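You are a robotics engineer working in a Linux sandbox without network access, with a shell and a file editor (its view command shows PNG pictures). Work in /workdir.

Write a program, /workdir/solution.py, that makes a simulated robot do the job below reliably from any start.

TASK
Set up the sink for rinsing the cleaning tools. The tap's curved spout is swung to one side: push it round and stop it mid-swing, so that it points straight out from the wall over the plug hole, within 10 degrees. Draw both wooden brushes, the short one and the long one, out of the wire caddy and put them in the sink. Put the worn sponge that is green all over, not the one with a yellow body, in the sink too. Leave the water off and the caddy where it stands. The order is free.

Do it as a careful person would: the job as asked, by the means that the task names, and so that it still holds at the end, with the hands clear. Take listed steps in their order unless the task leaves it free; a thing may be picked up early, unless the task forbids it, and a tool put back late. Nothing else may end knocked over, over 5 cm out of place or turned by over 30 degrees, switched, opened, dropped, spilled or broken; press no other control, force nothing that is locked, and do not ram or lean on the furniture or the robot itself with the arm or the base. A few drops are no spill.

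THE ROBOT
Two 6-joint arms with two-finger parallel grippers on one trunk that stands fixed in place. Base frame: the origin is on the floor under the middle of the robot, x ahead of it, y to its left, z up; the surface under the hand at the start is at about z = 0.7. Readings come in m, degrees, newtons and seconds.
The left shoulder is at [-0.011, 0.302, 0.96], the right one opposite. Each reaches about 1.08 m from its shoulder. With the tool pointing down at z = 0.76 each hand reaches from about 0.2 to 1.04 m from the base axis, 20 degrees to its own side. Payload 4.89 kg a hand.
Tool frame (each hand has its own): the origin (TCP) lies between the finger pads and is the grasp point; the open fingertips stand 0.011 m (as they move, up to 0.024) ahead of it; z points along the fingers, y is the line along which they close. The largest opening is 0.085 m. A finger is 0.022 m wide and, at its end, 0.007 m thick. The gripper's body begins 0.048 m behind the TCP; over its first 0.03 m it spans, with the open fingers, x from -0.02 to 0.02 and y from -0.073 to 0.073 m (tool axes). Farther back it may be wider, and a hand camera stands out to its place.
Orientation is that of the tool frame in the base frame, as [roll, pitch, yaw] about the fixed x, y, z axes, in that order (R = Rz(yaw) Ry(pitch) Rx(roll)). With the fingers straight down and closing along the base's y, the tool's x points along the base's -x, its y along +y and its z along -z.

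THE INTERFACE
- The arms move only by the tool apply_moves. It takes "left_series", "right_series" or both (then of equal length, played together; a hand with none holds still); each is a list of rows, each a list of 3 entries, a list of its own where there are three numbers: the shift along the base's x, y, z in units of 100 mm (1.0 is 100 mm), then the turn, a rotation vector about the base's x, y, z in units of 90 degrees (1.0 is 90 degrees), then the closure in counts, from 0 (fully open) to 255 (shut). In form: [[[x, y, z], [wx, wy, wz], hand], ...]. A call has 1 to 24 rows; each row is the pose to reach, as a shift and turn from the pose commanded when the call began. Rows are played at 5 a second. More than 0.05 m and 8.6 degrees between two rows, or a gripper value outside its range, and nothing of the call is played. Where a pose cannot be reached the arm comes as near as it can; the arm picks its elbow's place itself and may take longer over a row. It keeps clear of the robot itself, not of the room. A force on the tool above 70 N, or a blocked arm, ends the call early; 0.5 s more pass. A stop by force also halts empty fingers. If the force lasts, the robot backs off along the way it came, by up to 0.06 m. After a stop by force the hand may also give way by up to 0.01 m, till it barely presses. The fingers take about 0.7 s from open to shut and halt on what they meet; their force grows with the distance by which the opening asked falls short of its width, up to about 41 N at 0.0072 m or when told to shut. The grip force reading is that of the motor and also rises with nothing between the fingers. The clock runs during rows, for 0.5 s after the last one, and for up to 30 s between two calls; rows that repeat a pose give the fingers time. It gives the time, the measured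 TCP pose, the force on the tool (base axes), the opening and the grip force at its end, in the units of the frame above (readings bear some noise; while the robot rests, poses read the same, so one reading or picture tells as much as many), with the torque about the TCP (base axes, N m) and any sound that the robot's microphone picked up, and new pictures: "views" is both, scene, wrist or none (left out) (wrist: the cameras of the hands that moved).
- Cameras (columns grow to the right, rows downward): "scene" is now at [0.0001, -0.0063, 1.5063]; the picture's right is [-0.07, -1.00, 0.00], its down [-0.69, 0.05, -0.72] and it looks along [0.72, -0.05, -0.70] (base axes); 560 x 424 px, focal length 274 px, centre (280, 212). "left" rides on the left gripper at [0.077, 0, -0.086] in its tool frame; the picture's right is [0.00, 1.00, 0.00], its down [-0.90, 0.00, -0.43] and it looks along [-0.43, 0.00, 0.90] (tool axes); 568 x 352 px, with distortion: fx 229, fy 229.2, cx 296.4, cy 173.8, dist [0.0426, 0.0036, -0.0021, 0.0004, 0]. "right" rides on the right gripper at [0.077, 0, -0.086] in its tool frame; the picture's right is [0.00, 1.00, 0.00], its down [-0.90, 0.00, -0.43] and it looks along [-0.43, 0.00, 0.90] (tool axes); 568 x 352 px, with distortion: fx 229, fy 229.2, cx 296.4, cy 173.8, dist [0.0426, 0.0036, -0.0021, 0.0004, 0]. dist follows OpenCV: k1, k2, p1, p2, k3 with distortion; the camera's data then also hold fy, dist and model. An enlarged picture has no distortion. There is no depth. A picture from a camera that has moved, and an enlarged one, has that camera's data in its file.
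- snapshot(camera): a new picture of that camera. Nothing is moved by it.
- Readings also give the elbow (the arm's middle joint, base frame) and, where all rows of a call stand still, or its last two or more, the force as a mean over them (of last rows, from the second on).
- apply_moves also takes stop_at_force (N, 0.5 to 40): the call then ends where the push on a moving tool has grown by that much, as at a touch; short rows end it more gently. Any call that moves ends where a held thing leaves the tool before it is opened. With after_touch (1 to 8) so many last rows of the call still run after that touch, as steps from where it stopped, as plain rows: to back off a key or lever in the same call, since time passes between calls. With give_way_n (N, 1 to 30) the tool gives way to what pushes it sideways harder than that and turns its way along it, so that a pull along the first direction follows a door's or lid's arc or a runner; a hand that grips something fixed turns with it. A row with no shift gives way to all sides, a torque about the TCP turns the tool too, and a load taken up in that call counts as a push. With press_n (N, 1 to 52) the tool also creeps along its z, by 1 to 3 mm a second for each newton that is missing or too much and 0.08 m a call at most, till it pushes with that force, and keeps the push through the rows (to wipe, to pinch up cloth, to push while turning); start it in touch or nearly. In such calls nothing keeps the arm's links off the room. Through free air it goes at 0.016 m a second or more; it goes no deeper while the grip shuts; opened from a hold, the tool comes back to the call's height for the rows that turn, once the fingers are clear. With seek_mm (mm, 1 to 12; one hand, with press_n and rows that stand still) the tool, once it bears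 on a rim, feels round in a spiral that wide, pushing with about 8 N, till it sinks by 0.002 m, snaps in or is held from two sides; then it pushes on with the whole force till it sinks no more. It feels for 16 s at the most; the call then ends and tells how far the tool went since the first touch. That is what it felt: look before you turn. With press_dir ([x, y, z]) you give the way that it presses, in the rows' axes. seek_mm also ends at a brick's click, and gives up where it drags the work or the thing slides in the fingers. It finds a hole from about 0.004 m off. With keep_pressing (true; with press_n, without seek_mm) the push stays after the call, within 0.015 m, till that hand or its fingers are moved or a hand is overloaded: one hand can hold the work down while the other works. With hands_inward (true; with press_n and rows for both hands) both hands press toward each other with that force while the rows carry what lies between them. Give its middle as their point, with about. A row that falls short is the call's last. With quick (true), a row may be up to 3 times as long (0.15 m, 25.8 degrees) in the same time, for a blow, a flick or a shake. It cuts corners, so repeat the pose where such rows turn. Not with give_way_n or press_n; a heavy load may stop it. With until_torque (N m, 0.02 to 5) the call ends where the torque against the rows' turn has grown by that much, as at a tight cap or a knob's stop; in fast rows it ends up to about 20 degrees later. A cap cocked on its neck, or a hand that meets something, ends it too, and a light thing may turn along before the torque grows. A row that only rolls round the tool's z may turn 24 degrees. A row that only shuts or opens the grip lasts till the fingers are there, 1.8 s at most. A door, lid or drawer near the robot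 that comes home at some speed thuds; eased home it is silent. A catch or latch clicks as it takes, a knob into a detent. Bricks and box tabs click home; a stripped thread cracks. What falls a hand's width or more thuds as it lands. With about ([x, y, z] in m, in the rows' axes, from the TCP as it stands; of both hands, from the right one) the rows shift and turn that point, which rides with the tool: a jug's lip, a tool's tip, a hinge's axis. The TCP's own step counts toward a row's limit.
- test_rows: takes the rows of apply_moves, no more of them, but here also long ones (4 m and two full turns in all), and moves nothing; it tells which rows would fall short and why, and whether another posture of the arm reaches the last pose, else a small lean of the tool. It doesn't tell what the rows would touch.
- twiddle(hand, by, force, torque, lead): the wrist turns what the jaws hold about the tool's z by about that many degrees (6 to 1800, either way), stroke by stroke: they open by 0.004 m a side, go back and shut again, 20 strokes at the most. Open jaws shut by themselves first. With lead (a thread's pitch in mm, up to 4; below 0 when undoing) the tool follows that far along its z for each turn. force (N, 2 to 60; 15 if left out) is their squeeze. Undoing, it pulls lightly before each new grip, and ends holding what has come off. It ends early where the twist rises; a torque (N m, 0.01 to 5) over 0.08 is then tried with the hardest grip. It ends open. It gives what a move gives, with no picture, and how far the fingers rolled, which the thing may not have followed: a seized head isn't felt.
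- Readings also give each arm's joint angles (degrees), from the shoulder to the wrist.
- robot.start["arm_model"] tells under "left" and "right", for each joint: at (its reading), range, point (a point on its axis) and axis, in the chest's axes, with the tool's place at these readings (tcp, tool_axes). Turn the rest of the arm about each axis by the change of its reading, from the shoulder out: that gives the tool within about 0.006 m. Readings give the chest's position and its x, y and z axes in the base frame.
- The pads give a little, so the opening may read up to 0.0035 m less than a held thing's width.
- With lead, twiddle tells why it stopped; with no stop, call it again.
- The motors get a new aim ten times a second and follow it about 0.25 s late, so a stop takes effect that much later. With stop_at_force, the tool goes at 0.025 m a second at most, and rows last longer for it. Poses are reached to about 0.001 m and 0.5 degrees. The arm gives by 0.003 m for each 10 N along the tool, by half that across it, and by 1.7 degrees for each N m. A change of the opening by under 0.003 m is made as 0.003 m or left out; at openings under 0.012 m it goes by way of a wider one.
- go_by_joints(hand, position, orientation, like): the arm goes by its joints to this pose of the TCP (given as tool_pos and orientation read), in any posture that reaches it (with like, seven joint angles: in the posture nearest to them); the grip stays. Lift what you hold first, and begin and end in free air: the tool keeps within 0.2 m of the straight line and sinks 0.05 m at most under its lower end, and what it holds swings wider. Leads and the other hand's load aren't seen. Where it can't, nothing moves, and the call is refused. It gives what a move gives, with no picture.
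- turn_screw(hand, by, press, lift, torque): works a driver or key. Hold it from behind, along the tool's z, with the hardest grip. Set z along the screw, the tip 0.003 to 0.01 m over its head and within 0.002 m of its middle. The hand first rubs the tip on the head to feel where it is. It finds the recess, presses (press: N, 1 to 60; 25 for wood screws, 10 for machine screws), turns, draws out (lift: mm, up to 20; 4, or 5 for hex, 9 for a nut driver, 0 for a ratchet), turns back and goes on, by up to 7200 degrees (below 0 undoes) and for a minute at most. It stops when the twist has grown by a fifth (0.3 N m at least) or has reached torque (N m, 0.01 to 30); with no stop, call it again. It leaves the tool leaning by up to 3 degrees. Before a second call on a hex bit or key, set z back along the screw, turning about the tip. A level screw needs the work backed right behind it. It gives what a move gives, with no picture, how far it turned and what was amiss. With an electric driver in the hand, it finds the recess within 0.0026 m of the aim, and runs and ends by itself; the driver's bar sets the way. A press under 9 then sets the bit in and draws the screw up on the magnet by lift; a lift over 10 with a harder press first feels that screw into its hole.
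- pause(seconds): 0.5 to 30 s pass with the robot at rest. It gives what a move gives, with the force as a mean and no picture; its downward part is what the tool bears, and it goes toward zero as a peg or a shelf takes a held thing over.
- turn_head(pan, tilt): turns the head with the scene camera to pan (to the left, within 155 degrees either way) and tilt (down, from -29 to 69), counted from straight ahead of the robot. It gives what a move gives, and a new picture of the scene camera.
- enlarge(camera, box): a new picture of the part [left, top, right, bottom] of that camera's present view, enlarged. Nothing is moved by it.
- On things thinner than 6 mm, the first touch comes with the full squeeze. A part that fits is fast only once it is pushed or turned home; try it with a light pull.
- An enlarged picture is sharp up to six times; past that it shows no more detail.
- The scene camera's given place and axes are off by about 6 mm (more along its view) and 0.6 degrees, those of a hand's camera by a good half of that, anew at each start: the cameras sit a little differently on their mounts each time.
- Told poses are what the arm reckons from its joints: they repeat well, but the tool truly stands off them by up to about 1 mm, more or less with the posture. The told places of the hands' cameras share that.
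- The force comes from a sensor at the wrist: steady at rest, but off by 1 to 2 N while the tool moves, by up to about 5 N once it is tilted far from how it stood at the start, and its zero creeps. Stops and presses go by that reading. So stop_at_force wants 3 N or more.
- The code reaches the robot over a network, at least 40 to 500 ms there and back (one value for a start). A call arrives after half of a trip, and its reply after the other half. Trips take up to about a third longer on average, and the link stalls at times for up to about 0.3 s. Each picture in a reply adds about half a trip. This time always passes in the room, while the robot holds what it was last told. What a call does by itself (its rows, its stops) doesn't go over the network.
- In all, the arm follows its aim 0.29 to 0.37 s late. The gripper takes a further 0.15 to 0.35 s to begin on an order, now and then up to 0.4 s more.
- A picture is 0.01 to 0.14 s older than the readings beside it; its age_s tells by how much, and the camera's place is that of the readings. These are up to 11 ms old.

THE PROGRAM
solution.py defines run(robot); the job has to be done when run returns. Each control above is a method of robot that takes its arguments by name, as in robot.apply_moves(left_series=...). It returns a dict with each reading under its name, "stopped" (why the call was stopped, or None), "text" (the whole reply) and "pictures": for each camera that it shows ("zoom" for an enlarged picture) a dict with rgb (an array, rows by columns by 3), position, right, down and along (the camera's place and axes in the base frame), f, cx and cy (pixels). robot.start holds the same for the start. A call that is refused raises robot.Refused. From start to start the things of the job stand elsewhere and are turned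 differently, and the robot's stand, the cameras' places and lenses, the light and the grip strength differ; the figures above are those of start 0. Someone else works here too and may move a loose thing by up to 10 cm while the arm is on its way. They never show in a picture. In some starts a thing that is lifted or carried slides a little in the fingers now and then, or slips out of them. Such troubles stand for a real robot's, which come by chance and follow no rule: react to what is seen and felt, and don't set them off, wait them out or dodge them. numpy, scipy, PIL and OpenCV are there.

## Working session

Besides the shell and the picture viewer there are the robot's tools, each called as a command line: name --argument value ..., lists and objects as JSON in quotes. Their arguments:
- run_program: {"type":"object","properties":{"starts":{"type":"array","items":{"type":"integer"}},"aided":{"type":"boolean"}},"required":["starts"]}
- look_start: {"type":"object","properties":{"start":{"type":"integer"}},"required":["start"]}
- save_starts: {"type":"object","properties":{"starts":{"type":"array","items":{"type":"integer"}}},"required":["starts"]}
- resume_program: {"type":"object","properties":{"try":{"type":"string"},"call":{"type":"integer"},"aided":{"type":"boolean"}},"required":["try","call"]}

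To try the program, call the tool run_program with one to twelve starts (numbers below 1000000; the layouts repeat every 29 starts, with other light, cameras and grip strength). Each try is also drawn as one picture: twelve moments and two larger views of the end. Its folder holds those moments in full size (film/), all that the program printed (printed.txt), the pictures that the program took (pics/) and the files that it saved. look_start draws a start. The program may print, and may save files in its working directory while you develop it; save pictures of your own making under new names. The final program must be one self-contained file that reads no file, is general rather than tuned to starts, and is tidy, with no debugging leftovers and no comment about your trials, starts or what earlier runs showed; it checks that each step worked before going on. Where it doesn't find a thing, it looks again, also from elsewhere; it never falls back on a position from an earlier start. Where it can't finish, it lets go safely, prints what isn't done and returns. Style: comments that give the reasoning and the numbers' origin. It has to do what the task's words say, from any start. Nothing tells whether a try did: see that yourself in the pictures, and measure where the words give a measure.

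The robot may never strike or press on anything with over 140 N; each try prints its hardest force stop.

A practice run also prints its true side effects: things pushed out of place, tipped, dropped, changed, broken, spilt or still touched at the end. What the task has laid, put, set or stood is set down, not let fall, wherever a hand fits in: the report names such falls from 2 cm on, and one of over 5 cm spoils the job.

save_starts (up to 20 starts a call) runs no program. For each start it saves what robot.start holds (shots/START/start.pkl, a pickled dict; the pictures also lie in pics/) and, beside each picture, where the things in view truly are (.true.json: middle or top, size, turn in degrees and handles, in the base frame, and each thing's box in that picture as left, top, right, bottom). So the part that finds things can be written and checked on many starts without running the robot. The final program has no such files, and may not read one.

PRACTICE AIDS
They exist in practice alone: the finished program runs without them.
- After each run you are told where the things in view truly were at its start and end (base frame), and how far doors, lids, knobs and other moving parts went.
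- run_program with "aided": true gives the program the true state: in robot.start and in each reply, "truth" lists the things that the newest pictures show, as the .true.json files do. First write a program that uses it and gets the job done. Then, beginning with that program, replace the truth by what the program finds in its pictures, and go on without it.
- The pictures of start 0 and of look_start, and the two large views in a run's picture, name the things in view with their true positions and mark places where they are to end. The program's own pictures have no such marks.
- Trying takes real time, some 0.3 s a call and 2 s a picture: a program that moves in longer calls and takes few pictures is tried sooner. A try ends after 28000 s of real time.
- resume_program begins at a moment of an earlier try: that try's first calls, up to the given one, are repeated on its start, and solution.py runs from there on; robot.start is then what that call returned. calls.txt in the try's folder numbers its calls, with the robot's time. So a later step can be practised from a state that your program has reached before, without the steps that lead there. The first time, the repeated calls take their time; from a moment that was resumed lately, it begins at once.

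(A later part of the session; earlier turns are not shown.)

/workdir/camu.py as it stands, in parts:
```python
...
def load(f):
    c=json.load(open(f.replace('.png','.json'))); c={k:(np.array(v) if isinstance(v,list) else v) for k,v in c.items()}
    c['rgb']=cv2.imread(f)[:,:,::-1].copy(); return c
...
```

run_program --starts '[604,605,606,607,608,609,610,611,612,613,614,615]' --aided false

```text
start 604: the program ran to its end; ended at 202 s after 96 calls; force stops 0; side effects: none; picture: runs/023_start604/film.png
truly, at the start (base frame, m): tap spout middle [0.708, -0.257, 1.193], turned to 50.0 degrees (shut 0.0, open 55.0); wooden dish brush middle [0.81, -0.36, 1.03], turned 146.0 degrees; sink bowl top [0.513, -0.185, 0.7], turned -90.0 degrees; coconut fibre pot brush middle [0.762, -0.365, 1.004], turned 130.0 degrees; worn stained sponge middle [0.32, 0.266, 0.916]; tap lever middle [0.782, -0.27, 1.033], turned to 0.0 degrees (shut 0.0, open 18.0); soap pump middle [0.791, -0.474, 1.051], slid to -0.0 (shut 0.0, open 0.011); tap heat hub middle [0.77, -0.245, 0.997], turned to -0.0 degrees (shut 0.0, open 70.0)
truly, at the end (base frame, m): tap spout middle [0.673, -0.18, 1.193], turned to -1.5 degrees (shut 0.0, open 55.0); wooden dish brush middle [0.462, -0.299, 0.721], turned 180.0 degrees; sink bowl top [0.513, -0.185, 0.7], turned -90.0 degrees; coconut fibre pot brush middle [0.478, -0.399, 0.732], turned 54.0 degrees; worn stained sponge middle [0.475, -0.013, 0.716]; dish cloth middle [0.383, 0.472, 0.912], its own corners [[0.352, 0.511, 0.901], [0.326, 0.42, 0.901], [0.456, 0.4, 0.901], [0.478, 0.605, 0.904]], 32% lying open; tap lever middle [0.782, -0.27, 1.033], turned to 0.0 degrees (shut 0.0, open 18.0);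 tap heat hub middle [0.77, -0.245, 0.997], turned to -0.0 degrees (shut 0.0, open 70.0); soap pump middle [0.791, -0.473, 1.051], slid to -0.0 (shut 0.0, open 0.011)
truly, parts that move: tap spout turns from 0 (shut) to 55 (open) degrees: 50 at the start, -1.5 to 50 on the way, -1.5 at the end; tap lever turns from 0 (shut) to 18 (open) degrees: 0 at the start, 0 to 0 on the way, 0 at the end; soap pump slides from 0 (shut) to 11 (open) mm: -0 at the start, -0 to -0 on the way, -0 at the end; tap heat hub turns from 0 (shut) to 70 (open) degrees: -0 at the start, -0 to -0 on the way, -0 at the end; clip jaw turns from -20 (shut) to 24 (open) degrees: -0 at the start, -0 to -0 on the way, -0 at the end; right sink cupboard door turns from 0 (shut) to 108 (open) degrees: 0 at the start, 0 to 0 on the way, 0 at the end; dishwasher program dial turns from 0 (shut) to 240 (open) degrees: 0 at the start, 0 to 0 on the way, 0 at the end; left sink cupboard door turns from 0 (shut) to 108 (open) degrees: 0 at the start, 0 to 0 on the way, 0 at the end

start 605: the program ran to its end; ended at 182 s after 95 calls; force stops 0; side effects: none; picture: runs/023_start605/film.png
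truly, at the start (base frame, m): tap spout middle [0.708, -0.207, 1.193], turned to 50.0 degrees (shut 0.0, open 55.0); wooden dish brush middle [0.81, -0.31, 1.03], turned 146.0 degrees; sink bowl top [0.513, -0.135, 0.7], turned -90.0 degrees; coconut fibre pot brush middle [0.762, -0.315, 1.004], turned 130.0 degrees; worn stained sponge middle [0.712, 0.34, 0.916]
truly, at the end (base frame, m): tap spout middle [0.673, -0.133, 1.193], turned to 0.6 degrees (shut 0.0, open 55.0); wooden dish brush middle [0.468, -0.26, 0.721], turned 180.0 degrees; sink bowl top [0.513, -0.135, 0.7], turned -90.0 degrees; coconut fibre pot brush middle [0.488, -0.355, 0.732], turned 54.0 degrees; worn stained sponge middle [0.479, 0.021, 0.716]; dish cloth middle [0.383, 0.522, 0.912], its own corners [[0.352, 0.561, 0.901], [0.326, 0.47, 0.901], [0.456, 0.45, 0.901], [0.478, 0.655, 0.904]], 32% lying open; soap pump middle [0.791, -0.424, 1.051], slid to -0.0 (shut 0.0, open 0.011); tap lever middle [0.782, -0.22, 1.033], turned to 0.0 degrees (shut 0.0, open 18.0); pump collar middle [0.798, -0.424, 0.985], turned -91.0 degrees; tap heat hub middle [0.77, -0.195, 0.997], turned to -0.0 degrees (shut 0.0, open 70.0); clip jaw middle [0.723, -0.384, 0.924], turned to -0.0 degrees (shut -20.0, open 24.0)
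truly, parts that move: tap spout turns from 0 (shut) to 55 (open) degrees: 50 at the start, 0.6 to 50 on the way, 0.6 at the end; soap pump slides from 0 (shut) to 11 (open) mm: -0 at the start, -0 to -0 on the way, -0 at the end; tap lever turns from 0 (shut) to 18 (open) degrees: 0 at the start, 0 to 0 on the way, 0 at the end; tap heat hub turns from 0 (shut) to 70 (open) degrees: -0 at the start, -0 to -0 on the way, -0 at the end; clip jaw turns from -20 (shut) to 24 (open) degrees: -0 at the start, -0 to -0 on the way, -0 at the end; right sink cupboard door turns from 0 (shut) to 108 (open) degrees: 0 at the start, 0 to 0 on the way, 0 at the end; dishwasher wall switch turns from -10 (shut) to 10 (open) degrees: 10 at the start, 10 to 10 on the way, 10 at the end; left sink cupboard door turns from 0 (shut) to 108 (open) degrees: 0 at the start, 0 to 0 on the way, 0 at the end

start 606: the program ran to its end; ended at 198 s after 96 calls; force stops 0; side effects: none; picture: runs/023_start606/film.png
truly, at the start (base frame, m): tap spout middle [0.708, -0.157, 1.193], turned to 50.0 degrees (shut 0.0, open 55.0); wooden dish brush middle [0.81, -0.26, 1.03], turned 146.0 degrees; sink bowl top [0.513, -0.085, 0.7], turned -90.0 degrees; coconut fibre pot brush middle [0.762, -0.265, 1.004], turned 130.0 degrees; worn stained sponge middle [0.427, 0.405, 0.916]
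truly, at the end (base frame, m): tap spout middle [0.673, -0.082, 1.193], turned to -0.2 degrees (shut 0.0, open 55.0); wooden dish brush middle [0.469, -0.205, 0.721], turned -180.0 degrees; sink bowl top [0.513, -0.085, 0.7], turned -90.0 degrees; coconut fibre pot brush middle [0.485, -0.298, 0.732], turned 51.0 degrees; worn stained sponge middle [0.476, 0.074, 0.716]; soap pump middle [0.791, -0.373, 1.051], slid to -0.0 (shut 0.0, open 0.011); pump collar middle [0.798, -0.373, 0.985], turned -91.0 degrees; tap lever middle [0.782, -0.17, 1.033], turned to 0.0 degrees (shut 0.0, open 18.0); clip jaw middle [0.723, -0.334, 0.924], turned to -0.0 degrees (shut -20.0, open 24.0); dish cloth middle [0.383, 0.572, 0.912], its own corners [[0.352, 0.611, 0.901], [0.326, 0.52, 0.901], [0.456, 0.5, 0.901], [0.478, 0.705, 0.904]], 32% lying open
truly, parts that move: tap spout turns from 0 (shut) to 55 (open) degrees: 50 at the start, -0.2 to 50 on the way, -0.2 at the end; soap pump slides from 0 (shut) to 11 (open) mm: -0 at the start, -0 to -0 on the way, -0 at the end; tap lever turns from 0 (shut) to 18 (open) degrees: 0 at the start, 0 to 0 on the way, 0 at the end; tap heat hub turns from 0 (shut) to 70 (open) degrees: -0 at the start, -0 to -0 on the way, -0 at the end; clip jaw turns from -20 (shut) to 24 (open) degrees: -0 at the start, -0 to -0 on the way, -0 at the end; right sink cupboard door turns from 0 (shut) to 108 (open) degrees: 0 at the start, 0 to 0 on the way, 0 at the end; dishwasher program dial turns from 0 (shut) to 240 (open) degrees: 0 at the start, 0 to 0 on the way, 0 at the end; left sink cupboard door turns from 0 (shut) to 108 (open) degrees: 0 at the start, 0 to 0 on the way, 0 at the end

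start 607: the program ran to its end; ended at 187 s after 99 calls; force stops 0; side effects: none; picture: runs/023_start607/film.png
truly, at the start (base frame, m): tap spout middle [0.758, -0.157, 1.193], turned to 50.0 degrees (shut 0.0, open 55.0); wooden dish brush middle [0.86, -0.26, 1.03], turned 146.0 degrees; sink bowl top [0.563, -0.085, 0.7], turned -90.0 degrees; coconut fibre pot brush middle [0.812, -0.265, 1.004], turned 130.0 degrees; worn stained sponge middle [0.479, 0.389, 0.916]
truly, at the end (base frame, m): tap spout middle [0.723, -0.083, 1.193], turned to 0.3 degrees (shut 0.0, open 55.0); wooden dish brush middle [0.515, -0.207, 0.721], turned -180.0 degrees; sink bowl top [0.563, -0.085, 0.7], turned -90.0 degrees; coconut fibre pot brush middle [0.534, -0.305, 0.732], turned 56.0 degrees; worn stained sponge middle [0.524, 0.08, 0.716]; dish cloth middle [0.433, 0.572, 0.912], its own corners [[0.402, 0.611, 0.901], [0.376, 0.52, 0.901], [0.506, 0.5, 0.901], [0.528, 0.705, 0.904]], 32% lying open; soap pump middle [0.839, -0.374, 1.051], slid to -0.0 (shut 0.0, open 0.011)
truly, parts that move: tap spout turns from 0 (shut) to 55 (open) degrees: 50 at the start, 0.3 to 50 on the way, 0.3 at the end; soap pump slides from 0 (shut) to 11 (open) mm: -0 at the start, -0 to -0 on the way, -0 at the end; tap lever turns from 0 (shut) to 18 (open) degrees: 0 at the start, 0 to 0 on the way, 0 at the end; tap heat hub turns from 0 (shut) to 70 (open) degrees: -0 at the start, -0 to -0 on the way, -0 at the end; clip jaw turns from -20 (shut) to 24 (open) degrees: -0 at the start, -0 to -0 on the way, -0 at the end; right sink cupboard door turns from 0 (shut) to 108 (open) degrees: 0 at the start, 0 to 0 on the way, 0 at the end; dishwasher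 program dial turns from 0 (shut) to 240 (open) degrees: 0 at the start, 0 to 0 on the way, 0 at the end; left sink cupboard door turns from 0 (shut) to 108 (open) degrees: 0 at the start, 0 to 0 on the way, 0 at the end

start 608: the program ran to its end; ended at 214 s after 99 calls; force stops 0; side effects: none; picture: runs/023_start608/film.png
truly, at the start (base frame, m): tap spout middle [0.708, -0.257, 1.193], turned to 50.0 degrees (shut 0.0, open 55.0); wooden dish brush middle [0.81, -0.36, 1.03], turned 146.0 degrees; sink bowl top [0.513, -0.185, 0.7], turned -90.0 degrees; coconut fibre pot brush middle [0.762, -0.365, 1.004], turned 130.0 degrees; worn stained sponge middle [0.606, 0.265, 0.916]; soap pump middle [0.791, -0.474, 1.051], slid to -0.0 (shut 0.0, open 0.011)
truly, at the end (base frame, m): tap spout middle [0.673, -0.18, 1.193], turned to -1.5 degrees (shut 0.0, open 55.0); wooden dish brush middle [0.464, -0.296, 0.721], turned -180.0 degrees; sink bowl top [0.513, -0.185, 0.7], turned -90.0 degrees; coconut fibre pot brush middle [0.482, -0.398, 0.732], turned 54.0 degrees; worn stained sponge middle [0.477, -0.014, 0.716]; dish cloth middle [0.383, 0.472, 0.912], its own corners [[0.352, 0.511, 0.901], [0.326, 0.42, 0.901], [0.456, 0.4, 0.901], [0.478, 0.605, 0.904]], 32% lying open; tap lever middle [0.782, -0.27, 1.033], turned to 0.0 degrees (shut 0.0, open 18.0); tap heat hub middle [0.77, -0.245, 0.997], turned to -0.0 degrees (shut 0.0, open 70.0); soap pump middle [0.79, -0.473, 1.051], slid to -0.0 (shut 0.0, open 0.011)
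truly, parts that move: tap spout turns from 0 (shut) to 55 (open) degrees: 50 at the start, -1.5 to 50 on the way, -1.5 at the end; soap pump slides from 0 (shut) to 11 (open) mm: -0 at the start, -0 to -0 on the way, -0 at the end; tap lever turns from 0 (shut) to 18 (open) degrees: 0 at the start, 0 to 0 on the way, 0 at the end; tap heat hub turns from 0 (shut) to 70 (open) degrees: -0 at the start, -0 to -0 on the way, -0 at the end; clip jaw turns from -20 (shut) to 24 (open) degrees: -0 at the start, -0 to -0 on the way, -0 at the end; right sink cupboard door turns from 0 (shut) to 108 (open) degrees: 0 at the start, 0 to 0 on the way, 0 at the end; dishwasher wall switch turns from -10 (shut) to 10 (open) degrees: 10 at the start, 10 to 10 on the way, 10 at the end; left sink cupboard door turns from 0 (shut) to 108 (open) degrees: 0 at the start, 0 to 0 on the way, 0 at the end

start 609: the program ran to its end; ended at 185 s after 95 calls; force stops 0; side effects: none; picture: runs/023_start609/film.png
truly, at the start (base frame, m): tap spout middle [0.708, -0.207, 1.193], turned to 50.0 degrees (shut 0.0, open 55.0); wooden dish brush middle [0.81, -0.31, 1.03], turned 146.0 degrees; sink bowl top [0.513, -0.135, 0.7], turned -90.0 degrees; coconut fibre pot brush middle [0.762, -0.315, 1.004], turned 130.0 degrees; worn stained sponge middle [0.437, 0.335, 0.916]; soap pump middle [0.791, -0.424, 1.051], slid to -0.0 (shut 0.0, open 0.011); tap lever middle [0.782, -0.22, 1.033], turned to 0.0 degrees (shut 0.0, open 18.0); pump collar middle [0.798, -0.424, 0.985], turned -91.0 degrees; clip jaw middle [0.723, -0.384, 0.924], turned to -0.0 degrees (shut -20.0, open 24.0); tap heat hub middle [0.77, -0.195, 0.997], turned to -0.0 degrees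 (shut 0.0, open 70.0)
truly, at the end (base frame, m): tap spout middle [0.673, -0.131, 1.193], turned to -0.7 degrees (shut 0.0, open 55.0); wooden dish brush middle [0.468, -0.251, 0.721], turned 178.0 degrees; sink bowl top [0.513, -0.135, 0.7], turned -90.0 degrees; coconut fibre pot brush middle [0.484, -0.358, 0.732], turned 63.0 degrees; worn stained sponge middle [0.481, 0.031, 0.716]; soap pump middle [0.79, -0.423, 1.051], slid to -0.0 (shut 0.0, open 0.011); dish cloth middle [0.383, 0.522, 0.912], its own corners [[0.352, 0.561, 0.901], [0.326, 0.47, 0.901], [0.456, 0.45, 0.901], [0.478, 0.655, 0.904]], 32% lying open; tap lever middle [0.782, -0.22, 1.033], turned to 0.0 degrees (shut 0.0, open 18.0); pump collar middle [0.797, -0.423, 0.985], turned -90.0 degrees; tap heat hub middle [0.77, -0.195, 0.997], turned to -0.0 degrees (shut 0.0, open 70.0); clip jaw middle [0.722, -0.385, 0.923], turned to -0.0 degrees (shut -20.0, open 24.0)
truly, parts that move: tap spout turns from 0 (shut) to 55 (open) degrees: 50 at the start, -0.7 to 50 on the way, -0.7 at the end; soap pump slides from 0 (shut) to 11 (open) mm: -0 at the start, -0 to -0 on the way, -0 at the end; tap lever turns from 0 (shut) to 18 (open) degrees: 0 at the start, 0 to 0 on the way, 0 at the end; clip jaw turns from -20 (shut) to 24 (open) degrees: -0 at the start, -0 to -0 on the way, -0 at the end; tap heat hub turns from 0 (shut) to 70 (open) degrees: -0 at the start, -0 to -0 on the way, -0 at the end; right sink cupboard door turns from 0 (shut) to 108 (open) degrees: 0 at the start, 0 to 0 on the way, 0 at the end; dishwasher program dial turns from 0 (shut) to 240 (open) degrees: 0 at the start, 0 to 0 on the way, 0 at the end; left sink cupboard door turns from 0 (shut) to 108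 (open) degrees: 0 at the start, 0 to 0 on the way, 0 at the end

start 610: the program ran to its end; ended at 177 s after 95 calls; force stops 0; side effects: none; picture: runs/023_start610/film.png
truly, at the start (base frame, m): tap spout middle [0.708, -0.257, 1.193], turned to 50.0 degrees (shut 0.0, open 55.0); wooden dish brush middle [0.81, -0.36, 1.03], turned 146.0 degrees; sink bowl top [0.513, -0.185, 0.7], turned -90.0 degrees; coconut fibre pot brush middle [0.762, -0.365, 1.004], turned 130.0 degrees; worn stained sponge middle [0.398, 0.29, 0.916]; tap lever middle [0.782, -0.27, 1.033], turned to 0.0 degrees (shut 0.0, open 18.0); soap pump middle [0.791, -0.474, 1.051], slid to -0.0 (shut 0.0, open 0.011)
truly, at the end (base frame, m): tap spout middle [0.673, -0.183, 1.193], turned to 0.4 degrees (shut 0.0, open 55.0); wooden dish brush middle [0.452, -0.306, 0.721], turned 178.0 degrees; sink bowl top [0.513, -0.185, 0.7], turned -90.0 degrees; coconut fibre pot brush middle [0.484, -0.402, 0.732], turned 54.0 degrees; worn stained sponge middle [0.484, -0.023, 0.716]; dish cloth middle [0.383, 0.472, 0.912], its own corners [[0.352, 0.511, 0.901], [0.326, 0.42, 0.901], [0.456, 0.4, 0.901], [0.478, 0.605, 0.904]], 32% lying open; tap lever middle [0.782, -0.27, 1.033], turned to 0.0 degrees (shut 0.0, open 18.0); tap heat hub middle [0.77, -0.245, 0.997], turned to -0.0 degrees (shut 0.0, open 70.0); soap pump middle [0.791, -0.473, 1.051], slid to -0.0 (shut 0.0, open 0.011)
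truly, parts that move: tap spout turns from 0 (shut) to 55 (open) degrees: 50 at the start, 0.4 to 50 on the way, 0.4 at the end; tap lever turns from 0 (shut) to 18 (open) degrees: 0 at the start, 0 to 0 on the way, 0 at the end; soap pump slides from 0 (shut) to 11 (open) mm: -0 at the start, -0 to -0 on the way, -0 at the end; tap heat hub turns from 0 (shut) to 70 (open) degrees: -0 at the start, -0 to -0 on the way, -0 at the end; clip jaw turns from -20 (shut) to 24 (open) degrees: -0 at the start, -0 to -0 on the way, -0 at the end; right sink cupboard door turns from 0 (shut) to 108 (open) degrees: 0 at the start, 0 to 0 on the way, 0 at the end; dishwasher program dial turns from 0 (shut) to 240 (open) degrees: 0 at the start, 0 to 0 on the way, 0 at the end; left sink cupboard door turns from 0 (shut) to 108 (open) degrees: 0 at the start, 0 to 0 on the way, 0 at the end

start 611: the program ran to its end; ended at 225 s after 96 calls; force stops 0; side effects: none; picture: runs/023_start611/film.png
truly, at the start (base frame, m): tap spout middle [0.708, -0.257, 1.193], turned to 50.0 degrees (shut 0.0, open 55.0); wooden dish brush middle [0.81, -0.36, 1.03], turned 146.0 degrees; sink bowl top [0.513, -0.185, 0.7], turned -90.0 degrees; coconut fibre pot brush middle [0.762, -0.365, 1.004], turned 130.0 degrees; worn stained sponge middle [0.635, 0.289, 0.916]; tap lever middle [0.782, -0.27, 1.033], turned to 0.0 degrees (shut 0.0, open 18.0); tap heat hub middle [0.77, -0.245, 0.997], turned to -0.0 degrees (shut 0.0, open 70.0); soap pump middle [0.791, -0.474, 1.051], slid to -0.0 (shut 0.0, open 0.011); pump collar middle [0.798, -0.474, 0.985], turned -91.0 degrees
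truly, at the end (base frame, m): tap spout middle [0.673, -0.183, 1.193], turned to 0.2 degrees (shut 0.0, open 55.0); wooden dish brush middle [0.466, -0.314, 0.721], turned 176.0 degrees; sink bowl top [0.513, -0.185, 0.7], turned -90.0 degrees; coconut fibre pot brush middle [0.483, -0.403, 0.732], turned 53.0 degrees; worn stained sponge middle [0.474, -0.021, 0.716]; dish cloth middle [0.383, 0.472, 0.912], its own corners [[0.352, 0.511, 0.901], [0.326, 0.42, 0.901], [0.456, 0.4, 0.901], [0.478, 0.605, 0.904]], 32% lying open; tap lever middle [0.782, -0.27, 1.033], turned to 0.0 degrees (shut 0.0, open 18.0); tap heat hub middle [0.77, -0.245, 0.997], turned to -0.0 degrees (shut 0.0, open 70.0); soap pump middle [0.789, -0.473, 1.051], slid to -0.0 (shut 0.0, open 0.011); pump collar middle [0.796, -0.473, 0.985], turned -89.0 degrees
truly, parts that move: tap spout turns from 0 (shut) to 55 (open) degrees: 50 at the start, 0.2 to 50 on the way, 0.2 at the end; tap lever turns from 0 (shut) to 18 (open) degrees: 0 at the start, 0 to 0 on the way, 0 at the end; tap heat hub turns from 0 (shut) to 70 (open) degrees: -0 at the start, -0 to -0 on the way, -0 at the end; soap pump slides from 0 (shut) to 11 (open) mm: -0 at the start, -0 to -0 on the way, -0 at the end; clip jaw turns from -20 (shut) to 24 (open) degrees: -0 at the start, -0 to -0 on the way, -0 at the end; right sink cupboard door turns from 0 (shut) to 108 (open) degrees: 0 at the start, 0 to 0 on the way, 0 at the end; dishwasher wall switch turns from -10 (shut) to 10 (open) degrees: 10 at the start, 10 to 10 on the way, 10 at the end; left sink cupboard door turns from 0 (shut) to 108 (open) degrees: 0 at the start, 0 to 0 on the way, 0 at the end

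start 612: the program ran to its end; ended at 179 s after 96 calls; force stops 0; side effects: none; picture: runs/023_start612/film.png
truly, at the start (base frame, m): tap spout middle [0.708, -0.207, 1.193], turned to 50.0 degrees (shut 0.0, open 55.0); wooden dish brush middle [0.81, -0.31, 1.03], turned 146.0 degrees; sink bowl top [0.513, -0.135, 0.7], turned -90.0 degrees; coconut fibre pot brush middle [0.762, -0.315, 1.004], turned 130.0 degrees; worn stained sponge middle [0.401, 0.345, 0.916]
truly, at the end (base frame, m): tap spout middle [0.673, -0.133, 1.193], turned to 0.3 degrees (shut 0.0, open 55.0); wooden dish brush middle [0.461, -0.257, 0.721], turned 180.0 degrees; sink bowl top [0.513, -0.135, 0.7], turned -90.0 degrees; coconut fibre pot brush middle [0.49, -0.358, 0.732], turned 51.0 degrees; worn stained sponge middle [0.478, 0.026, 0.716]; dish cloth middle [0.383, 0.522, 0.912], its own corners [[0.352, 0.561, 0.901], [0.326, 0.47, 0.901], [0.456, 0.45, 0.901], [0.478, 0.655, 0.904]], 32% lying open; soap pump middle [0.791, -0.424, 1.051], slid to -0.0 (shut 0.0, open 0.011); tap lever middle [0.782, -0.22, 1.033], turned to 0.0 degrees (shut 0.0, open 18.0); pump collar middle [0.798, -0.424, 0.985], turned -91.0 degrees; tap heat hub middle [0.77, -0.195, 0.997], turned to -0.0 degrees (shut 0.0, open 70.0); clip jaw middle [0.722, -0.384, 0.924], turned to -0.0 degrees (shut -20.0, open 24.0)
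truly, parts that move: tap spout turns from 0 (shut) to 55 (open) degrees: 50 at the start, 0.3 to 50 on the way, 0.3 at the end; soap pump slides from 0 (shut) to 11 (open) mm: -0 at the start, -0 to -0 on the way, -0 at the end; tap lever turns from 0 (shut) to 18 (open) degrees: 0 at the start, 0 to 0 on the way, 0 at the end; tap heat hub turns from 0 (shut) to 70 (open) degrees: -0 at the start, -0 to -0 on the way, -0 at the end; clip jaw turns from -20 (shut) to 24 (open) degrees: -0 at the start, -0 to -0 on the way, -0 at the end; right sink cupboard door turns from 0 (shut) to 108 (open) degrees: 0 at the start, 0 to 0 on the way, 0 at the end; dishwasher program dial turns from 0 (shut) to 240 (open) degrees: 0 at the start, 0 to 0 on the way, 0 at the end; left sink cupboard door turns from 0 (shut) to 108 (open) degrees: 0 at the start, 0 to 0 on the way, 0 at the end

start 613: the program ran to its end; ended at 184 s after 95 calls; force stops 0; side effects: none; picture: runs/023_start613/film.png
truly, at the start (base frame, m): tap spout middle [0.708, -0.207, 1.193], turned to 50.0 degrees (shut 0.0, open 55.0); wooden dish brush middle [0.81, -0.31, 1.03], turned 146.0 degrees; sink bowl top [0.513, -0.135, 0.7], turned -90.0 degrees; coconut fibre pot brush middle [0.762, -0.315, 1.004], turned 130.0 degrees; worn stained sponge middle [0.507, 0.35, 0.916]
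truly, at the end (base frame, m): tap spout middle [0.673, -0.132, 1.193], turned to -0.2 degrees (shut 0.0, open 55.0); wooden dish brush middle [0.463, -0.257, 0.721], turned 179.0 degrees; sink bowl top [0.513, -0.135, 0.7], turned -90.0 degrees; coconut fibre pot brush middle [0.484, -0.353, 0.732], turned 54.0 degrees; worn stained sponge middle [0.475, 0.026, 0.716]; dish cloth middle [0.383, 0.522, 0.912], its own corners [[0.352, 0.561, 0.901], [0.326, 0.47, 0.901], [0.456, 0.45, 0.901], [0.478, 0.655, 0.904]], 32% lying open; soap pump middle [0.791, -0.423, 1.051], slid to -0.0 (shut 0.0, open 0.011); tap lever middle [0.782, -0.22, 1.033], turned to 0.0 degrees (shut 0.0, open 18.0); pump collar middle [0.798, -0.424, 0.985], turned -91.0 degrees; tap heat hub middle [0.77, -0.195, 0.997], turned to -0.0 degrees (shut 0.0, open 70.0); clip jaw middle [0.723, -0.384, 0.924], turned to -0.0 degrees (shut -20.0, open 24.0)
truly, parts that move: tap spout turns from 0 (shut) to 55 (open) degrees: 50 at the start, -0.2 to 50 on the way, -0.2 at the end; soap pump slides from 0 (shut) to 11 (open) mm: -0 at the start, -0 to -0 on the way, -0 at the end; tap lever turns from 0 (shut) to 18 (open) degrees: 0 at the start, 0 to 0 on the way, 0 at the end; tap heat hub turns from 0 (shut) to 70 (open) degrees: -0 at the start, -0 to -0 on the way, -0 at the end; clip jaw turns from -20 (shut) to 24 (open) degrees: -0 at the start, -0 to -0 on the way, -0 at the end; right sink cupboard door turns from 0 (shut) to 108 (open) degrees: 0 at the start, 0 to 0 on the way, 0 at the end; dishwasher wall switch turns from -10 (shut) to 10 (open) degrees: 10 at the start, 10 to 10 on the way, 10 at the end; left sink cupboard door turns from 0 (shut) to 108 (open) degrees: 0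 at the start, 0 to 0 on the way, 0 at the end

start 614: the program ran to its end; ended at 193 s after 96 calls; force stops 0; side effects: none; picture: runs/023_start614/film.png
truly, at the start (base frame, m): tap spout middle [0.708, -0.157, 1.193], turned to 50.0 degrees (shut 0.0, open 55.0); wooden dish brush middle [0.81, -0.26, 1.03], turned 146.0 degrees; sink bowl top [0.513, -0.085, 0.7], turned -90.0 degrees; coconut fibre pot brush middle [0.762, -0.265, 1.004], turned 130.0 degrees; worn stained sponge middle [0.376, 0.393, 0.916]; tap lever middle [0.782, -0.17, 1.033], turned to 0.0 degrees (shut 0.0, open 18.0); tap heat hub middle [0.77, -0.145, 0.997], turned to -0.0 degrees (shut 0.0, open 70.0)
truly, at the end (base frame, m): tap spout middle [0.673, -0.083, 1.193], turned to 0.0 degrees (shut 0.0, open 55.0); wooden dish brush middle [0.466, -0.206, 0.721], turned -180.0 degrees; sink bowl top [0.513, -0.085, 0.7], turned -90.0 degrees; coconut fibre pot brush middle [0.486, -0.304, 0.732], turned 56.0 degrees; worn stained sponge middle [0.47, 0.069, 0.716]; soap pump middle [0.791, -0.374, 1.051], slid to -0.0 (shut 0.0, open 0.011); pump collar middle [0.798, -0.374, 0.985], turned -91.0 degrees; tap lever middle [0.782, -0.17, 1.033], turned to 0.0 degrees (shut 0.0, open 18.0); clip jaw middle [0.722, -0.334, 0.924], turned to -0.0 degrees (shut -20.0, open 24.0); dish cloth middle [0.383, 0.572, 0.912], its own corners [[0.352, 0.611, 0.901], [0.326, 0.52, 0.901], [0.456, 0.5, 0.901], [0.478, 0.705, 0.904]], 32% lying open
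truly, parts that move: tap spout turns from 0 (shut) to 55 (open) degrees: 50 at the start, 0 to 50 on the way, 0 at the end; tap lever turns from 0 (shut) to 18 (open) degrees: 0 at the start, 0 to 0 on the way, 0 at the end; tap heat hub turns from 0 (shut) to 70 (open) degrees: -0 at the start, -0 to -0 on the way, -0 at the end; soap pump slides from 0 (shut) to 11 (open) mm: -0 at the start, -0 to -0 on the way, -0 at the end; clip jaw turns from -20 (shut) to 24 (open) degrees: -0 at the start, -0 to -0 on the way, -0 at the end; right sink cupboard door turns from 0 (shut) to 108 (open) degrees: 0 at the start, 0 to 0 on the way, 0 at the end; left sink cupboard door turns from 0 (shut) to 108 (open) degrees: 0 at the start, 0 to 0 on the way, 0 at the end

start 615: the program ran to its end; ended at 190 s after 96 calls; force stops 0; side effects: none; picture: runs/023_start615/film.png
truly, at the start (base frame, m): tap spout middle [0.708, -0.207, 1.193], turned to 50.0 degrees (shut 0.0, open 55.0); wooden dish brush middle [0.81, -0.31, 1.03], turned 146.0 degrees; sink bowl top [0.513, -0.135, 0.7], turned -90.0 degrees; coconut fibre pot brush middle [0.762, -0.315, 1.004], turned 130.0 degrees; worn stained sponge middle [0.323, 0.334, 0.916]
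truly, at the end (base frame, m): tap spout middle [0.673, -0.134, 1.193], turned to 0.7 degrees (shut 0.0, open 55.0); wooden dish brush middle [0.467, -0.26, 0.721], turned 180.0 degrees; sink bowl top [0.513, -0.135, 0.7], turned -90.0 degrees; coconut fibre pot brush middle [0.486, -0.356, 0.732], turned 53.0 degrees; worn stained sponge middle [0.475, 0.027, 0.716]; dish cloth middle [0.383, 0.522, 0.912], its own corners [[0.352, 0.561, 0.901], [0.326, 0.47, 0.901], [0.456, 0.45, 0.901], [0.478, 0.655, 0.904]], 32% lying open; soap pump middle [0.79, -0.424, 1.051], slid to -0.0 (shut 0.0, open 0.011); tap lever middle [0.782, -0.22, 1.033], turned to 0.0 degrees (shut 0.0, open 18.0); pump collar middle [0.797, -0.424, 0.985], turned -90.0 degrees; tap heat hub middle [0.77, -0.195, 0.997], turned to -0.0 degrees (shut 0.0, open 70.0); clip jaw middle [0.722, -0.385, 0.923], turned to -0.0 degrees (shut -20.0, open 24.0)
truly, parts that move: tap spout turns from 0 (shut) to 55 (open) degrees: 50 at the start, 0.7 to 50 on the way, 0.7 at the end; soap pump slides from 0 (shut) to 11 (open) mm: -0 at the start, -0 to -0 on the way, -0 at the end; tap lever turns from 0 (shut) to 18 (open) degrees: 0 at the start, 0 to 0 on the way, 0 at the end; tap heat hub turns from 0 (shut) to 70 (open) degrees: -0 at the start, -0 to -0 on the way, -0 at the end; clip jaw turns from -20 (shut) to 24 (open) degrees: -0 at the start, -0 to -0 on the way, -0 at the end; right sink cupboard door turns from 0 (shut) to 108 (open) degrees: 0 at the start, 0 to 0 on the way, 0 at the end; left sink cupboard door turns from 0 (shut) to 108 (open) degrees: 0 at the start, 0 to 0 on the way, 0 at the end
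```

```bash
cd /workdir && python3 - <<'EOF'
import json,glob,numpy as np
for r in ('023_start607','023_start608'):
    print(r, ' '.join(f[-15:-5].split('/')[-1].lstrip('cs/')+':%.2f'%json.load(open(f))['position'][2] for f in sorted(glob.glob(f'runs/{r}/pics/*.json'))[3:]))
EOF
```

```text
023_start607 003_left:1.30 008_right:1.30 011_scene:1.50 015_right:1.09 017_right:1.09 026_right:1.09 029_right:1.09 034_right:1.03 035_zoom:1.03 037_right:1.03 038_zoom:1.03 042_right:0.98 057_right:1.10 062_right:1.06 063_zoom:1.06 065_right:1.06 066_zoom:1.06 070_right:1.01 085_right:1.10 089_scene:1.50 091_left:1.12 095_left:1.12 097_left:1.05 099_left:1.00 110_left:0.83 115_left:1.10 120_right:1.09 122_right:1.09
023_start608 003_left:1.30 009_right:1.30 012_scene:1.50 016_right:1.09 018_right:1.09 027_right:1.09 030_right:1.09 035_right:1.03 036_zoom:1.03 038_right:1.03 039_zoom:1.03 044_right:0.98 059_right:1.10 065_right:1.06 066_zoom:1.06 068_right:1.06 069_zoom:1.06 073_right:1.01 087_right:1.10 091_scene:1.50 093_left:1.13 097_left:1.13 099_left:1.06 101_left:1.00 112_left:0.83 117_left:1.10 122_right:1.09 124_right:1.09
```

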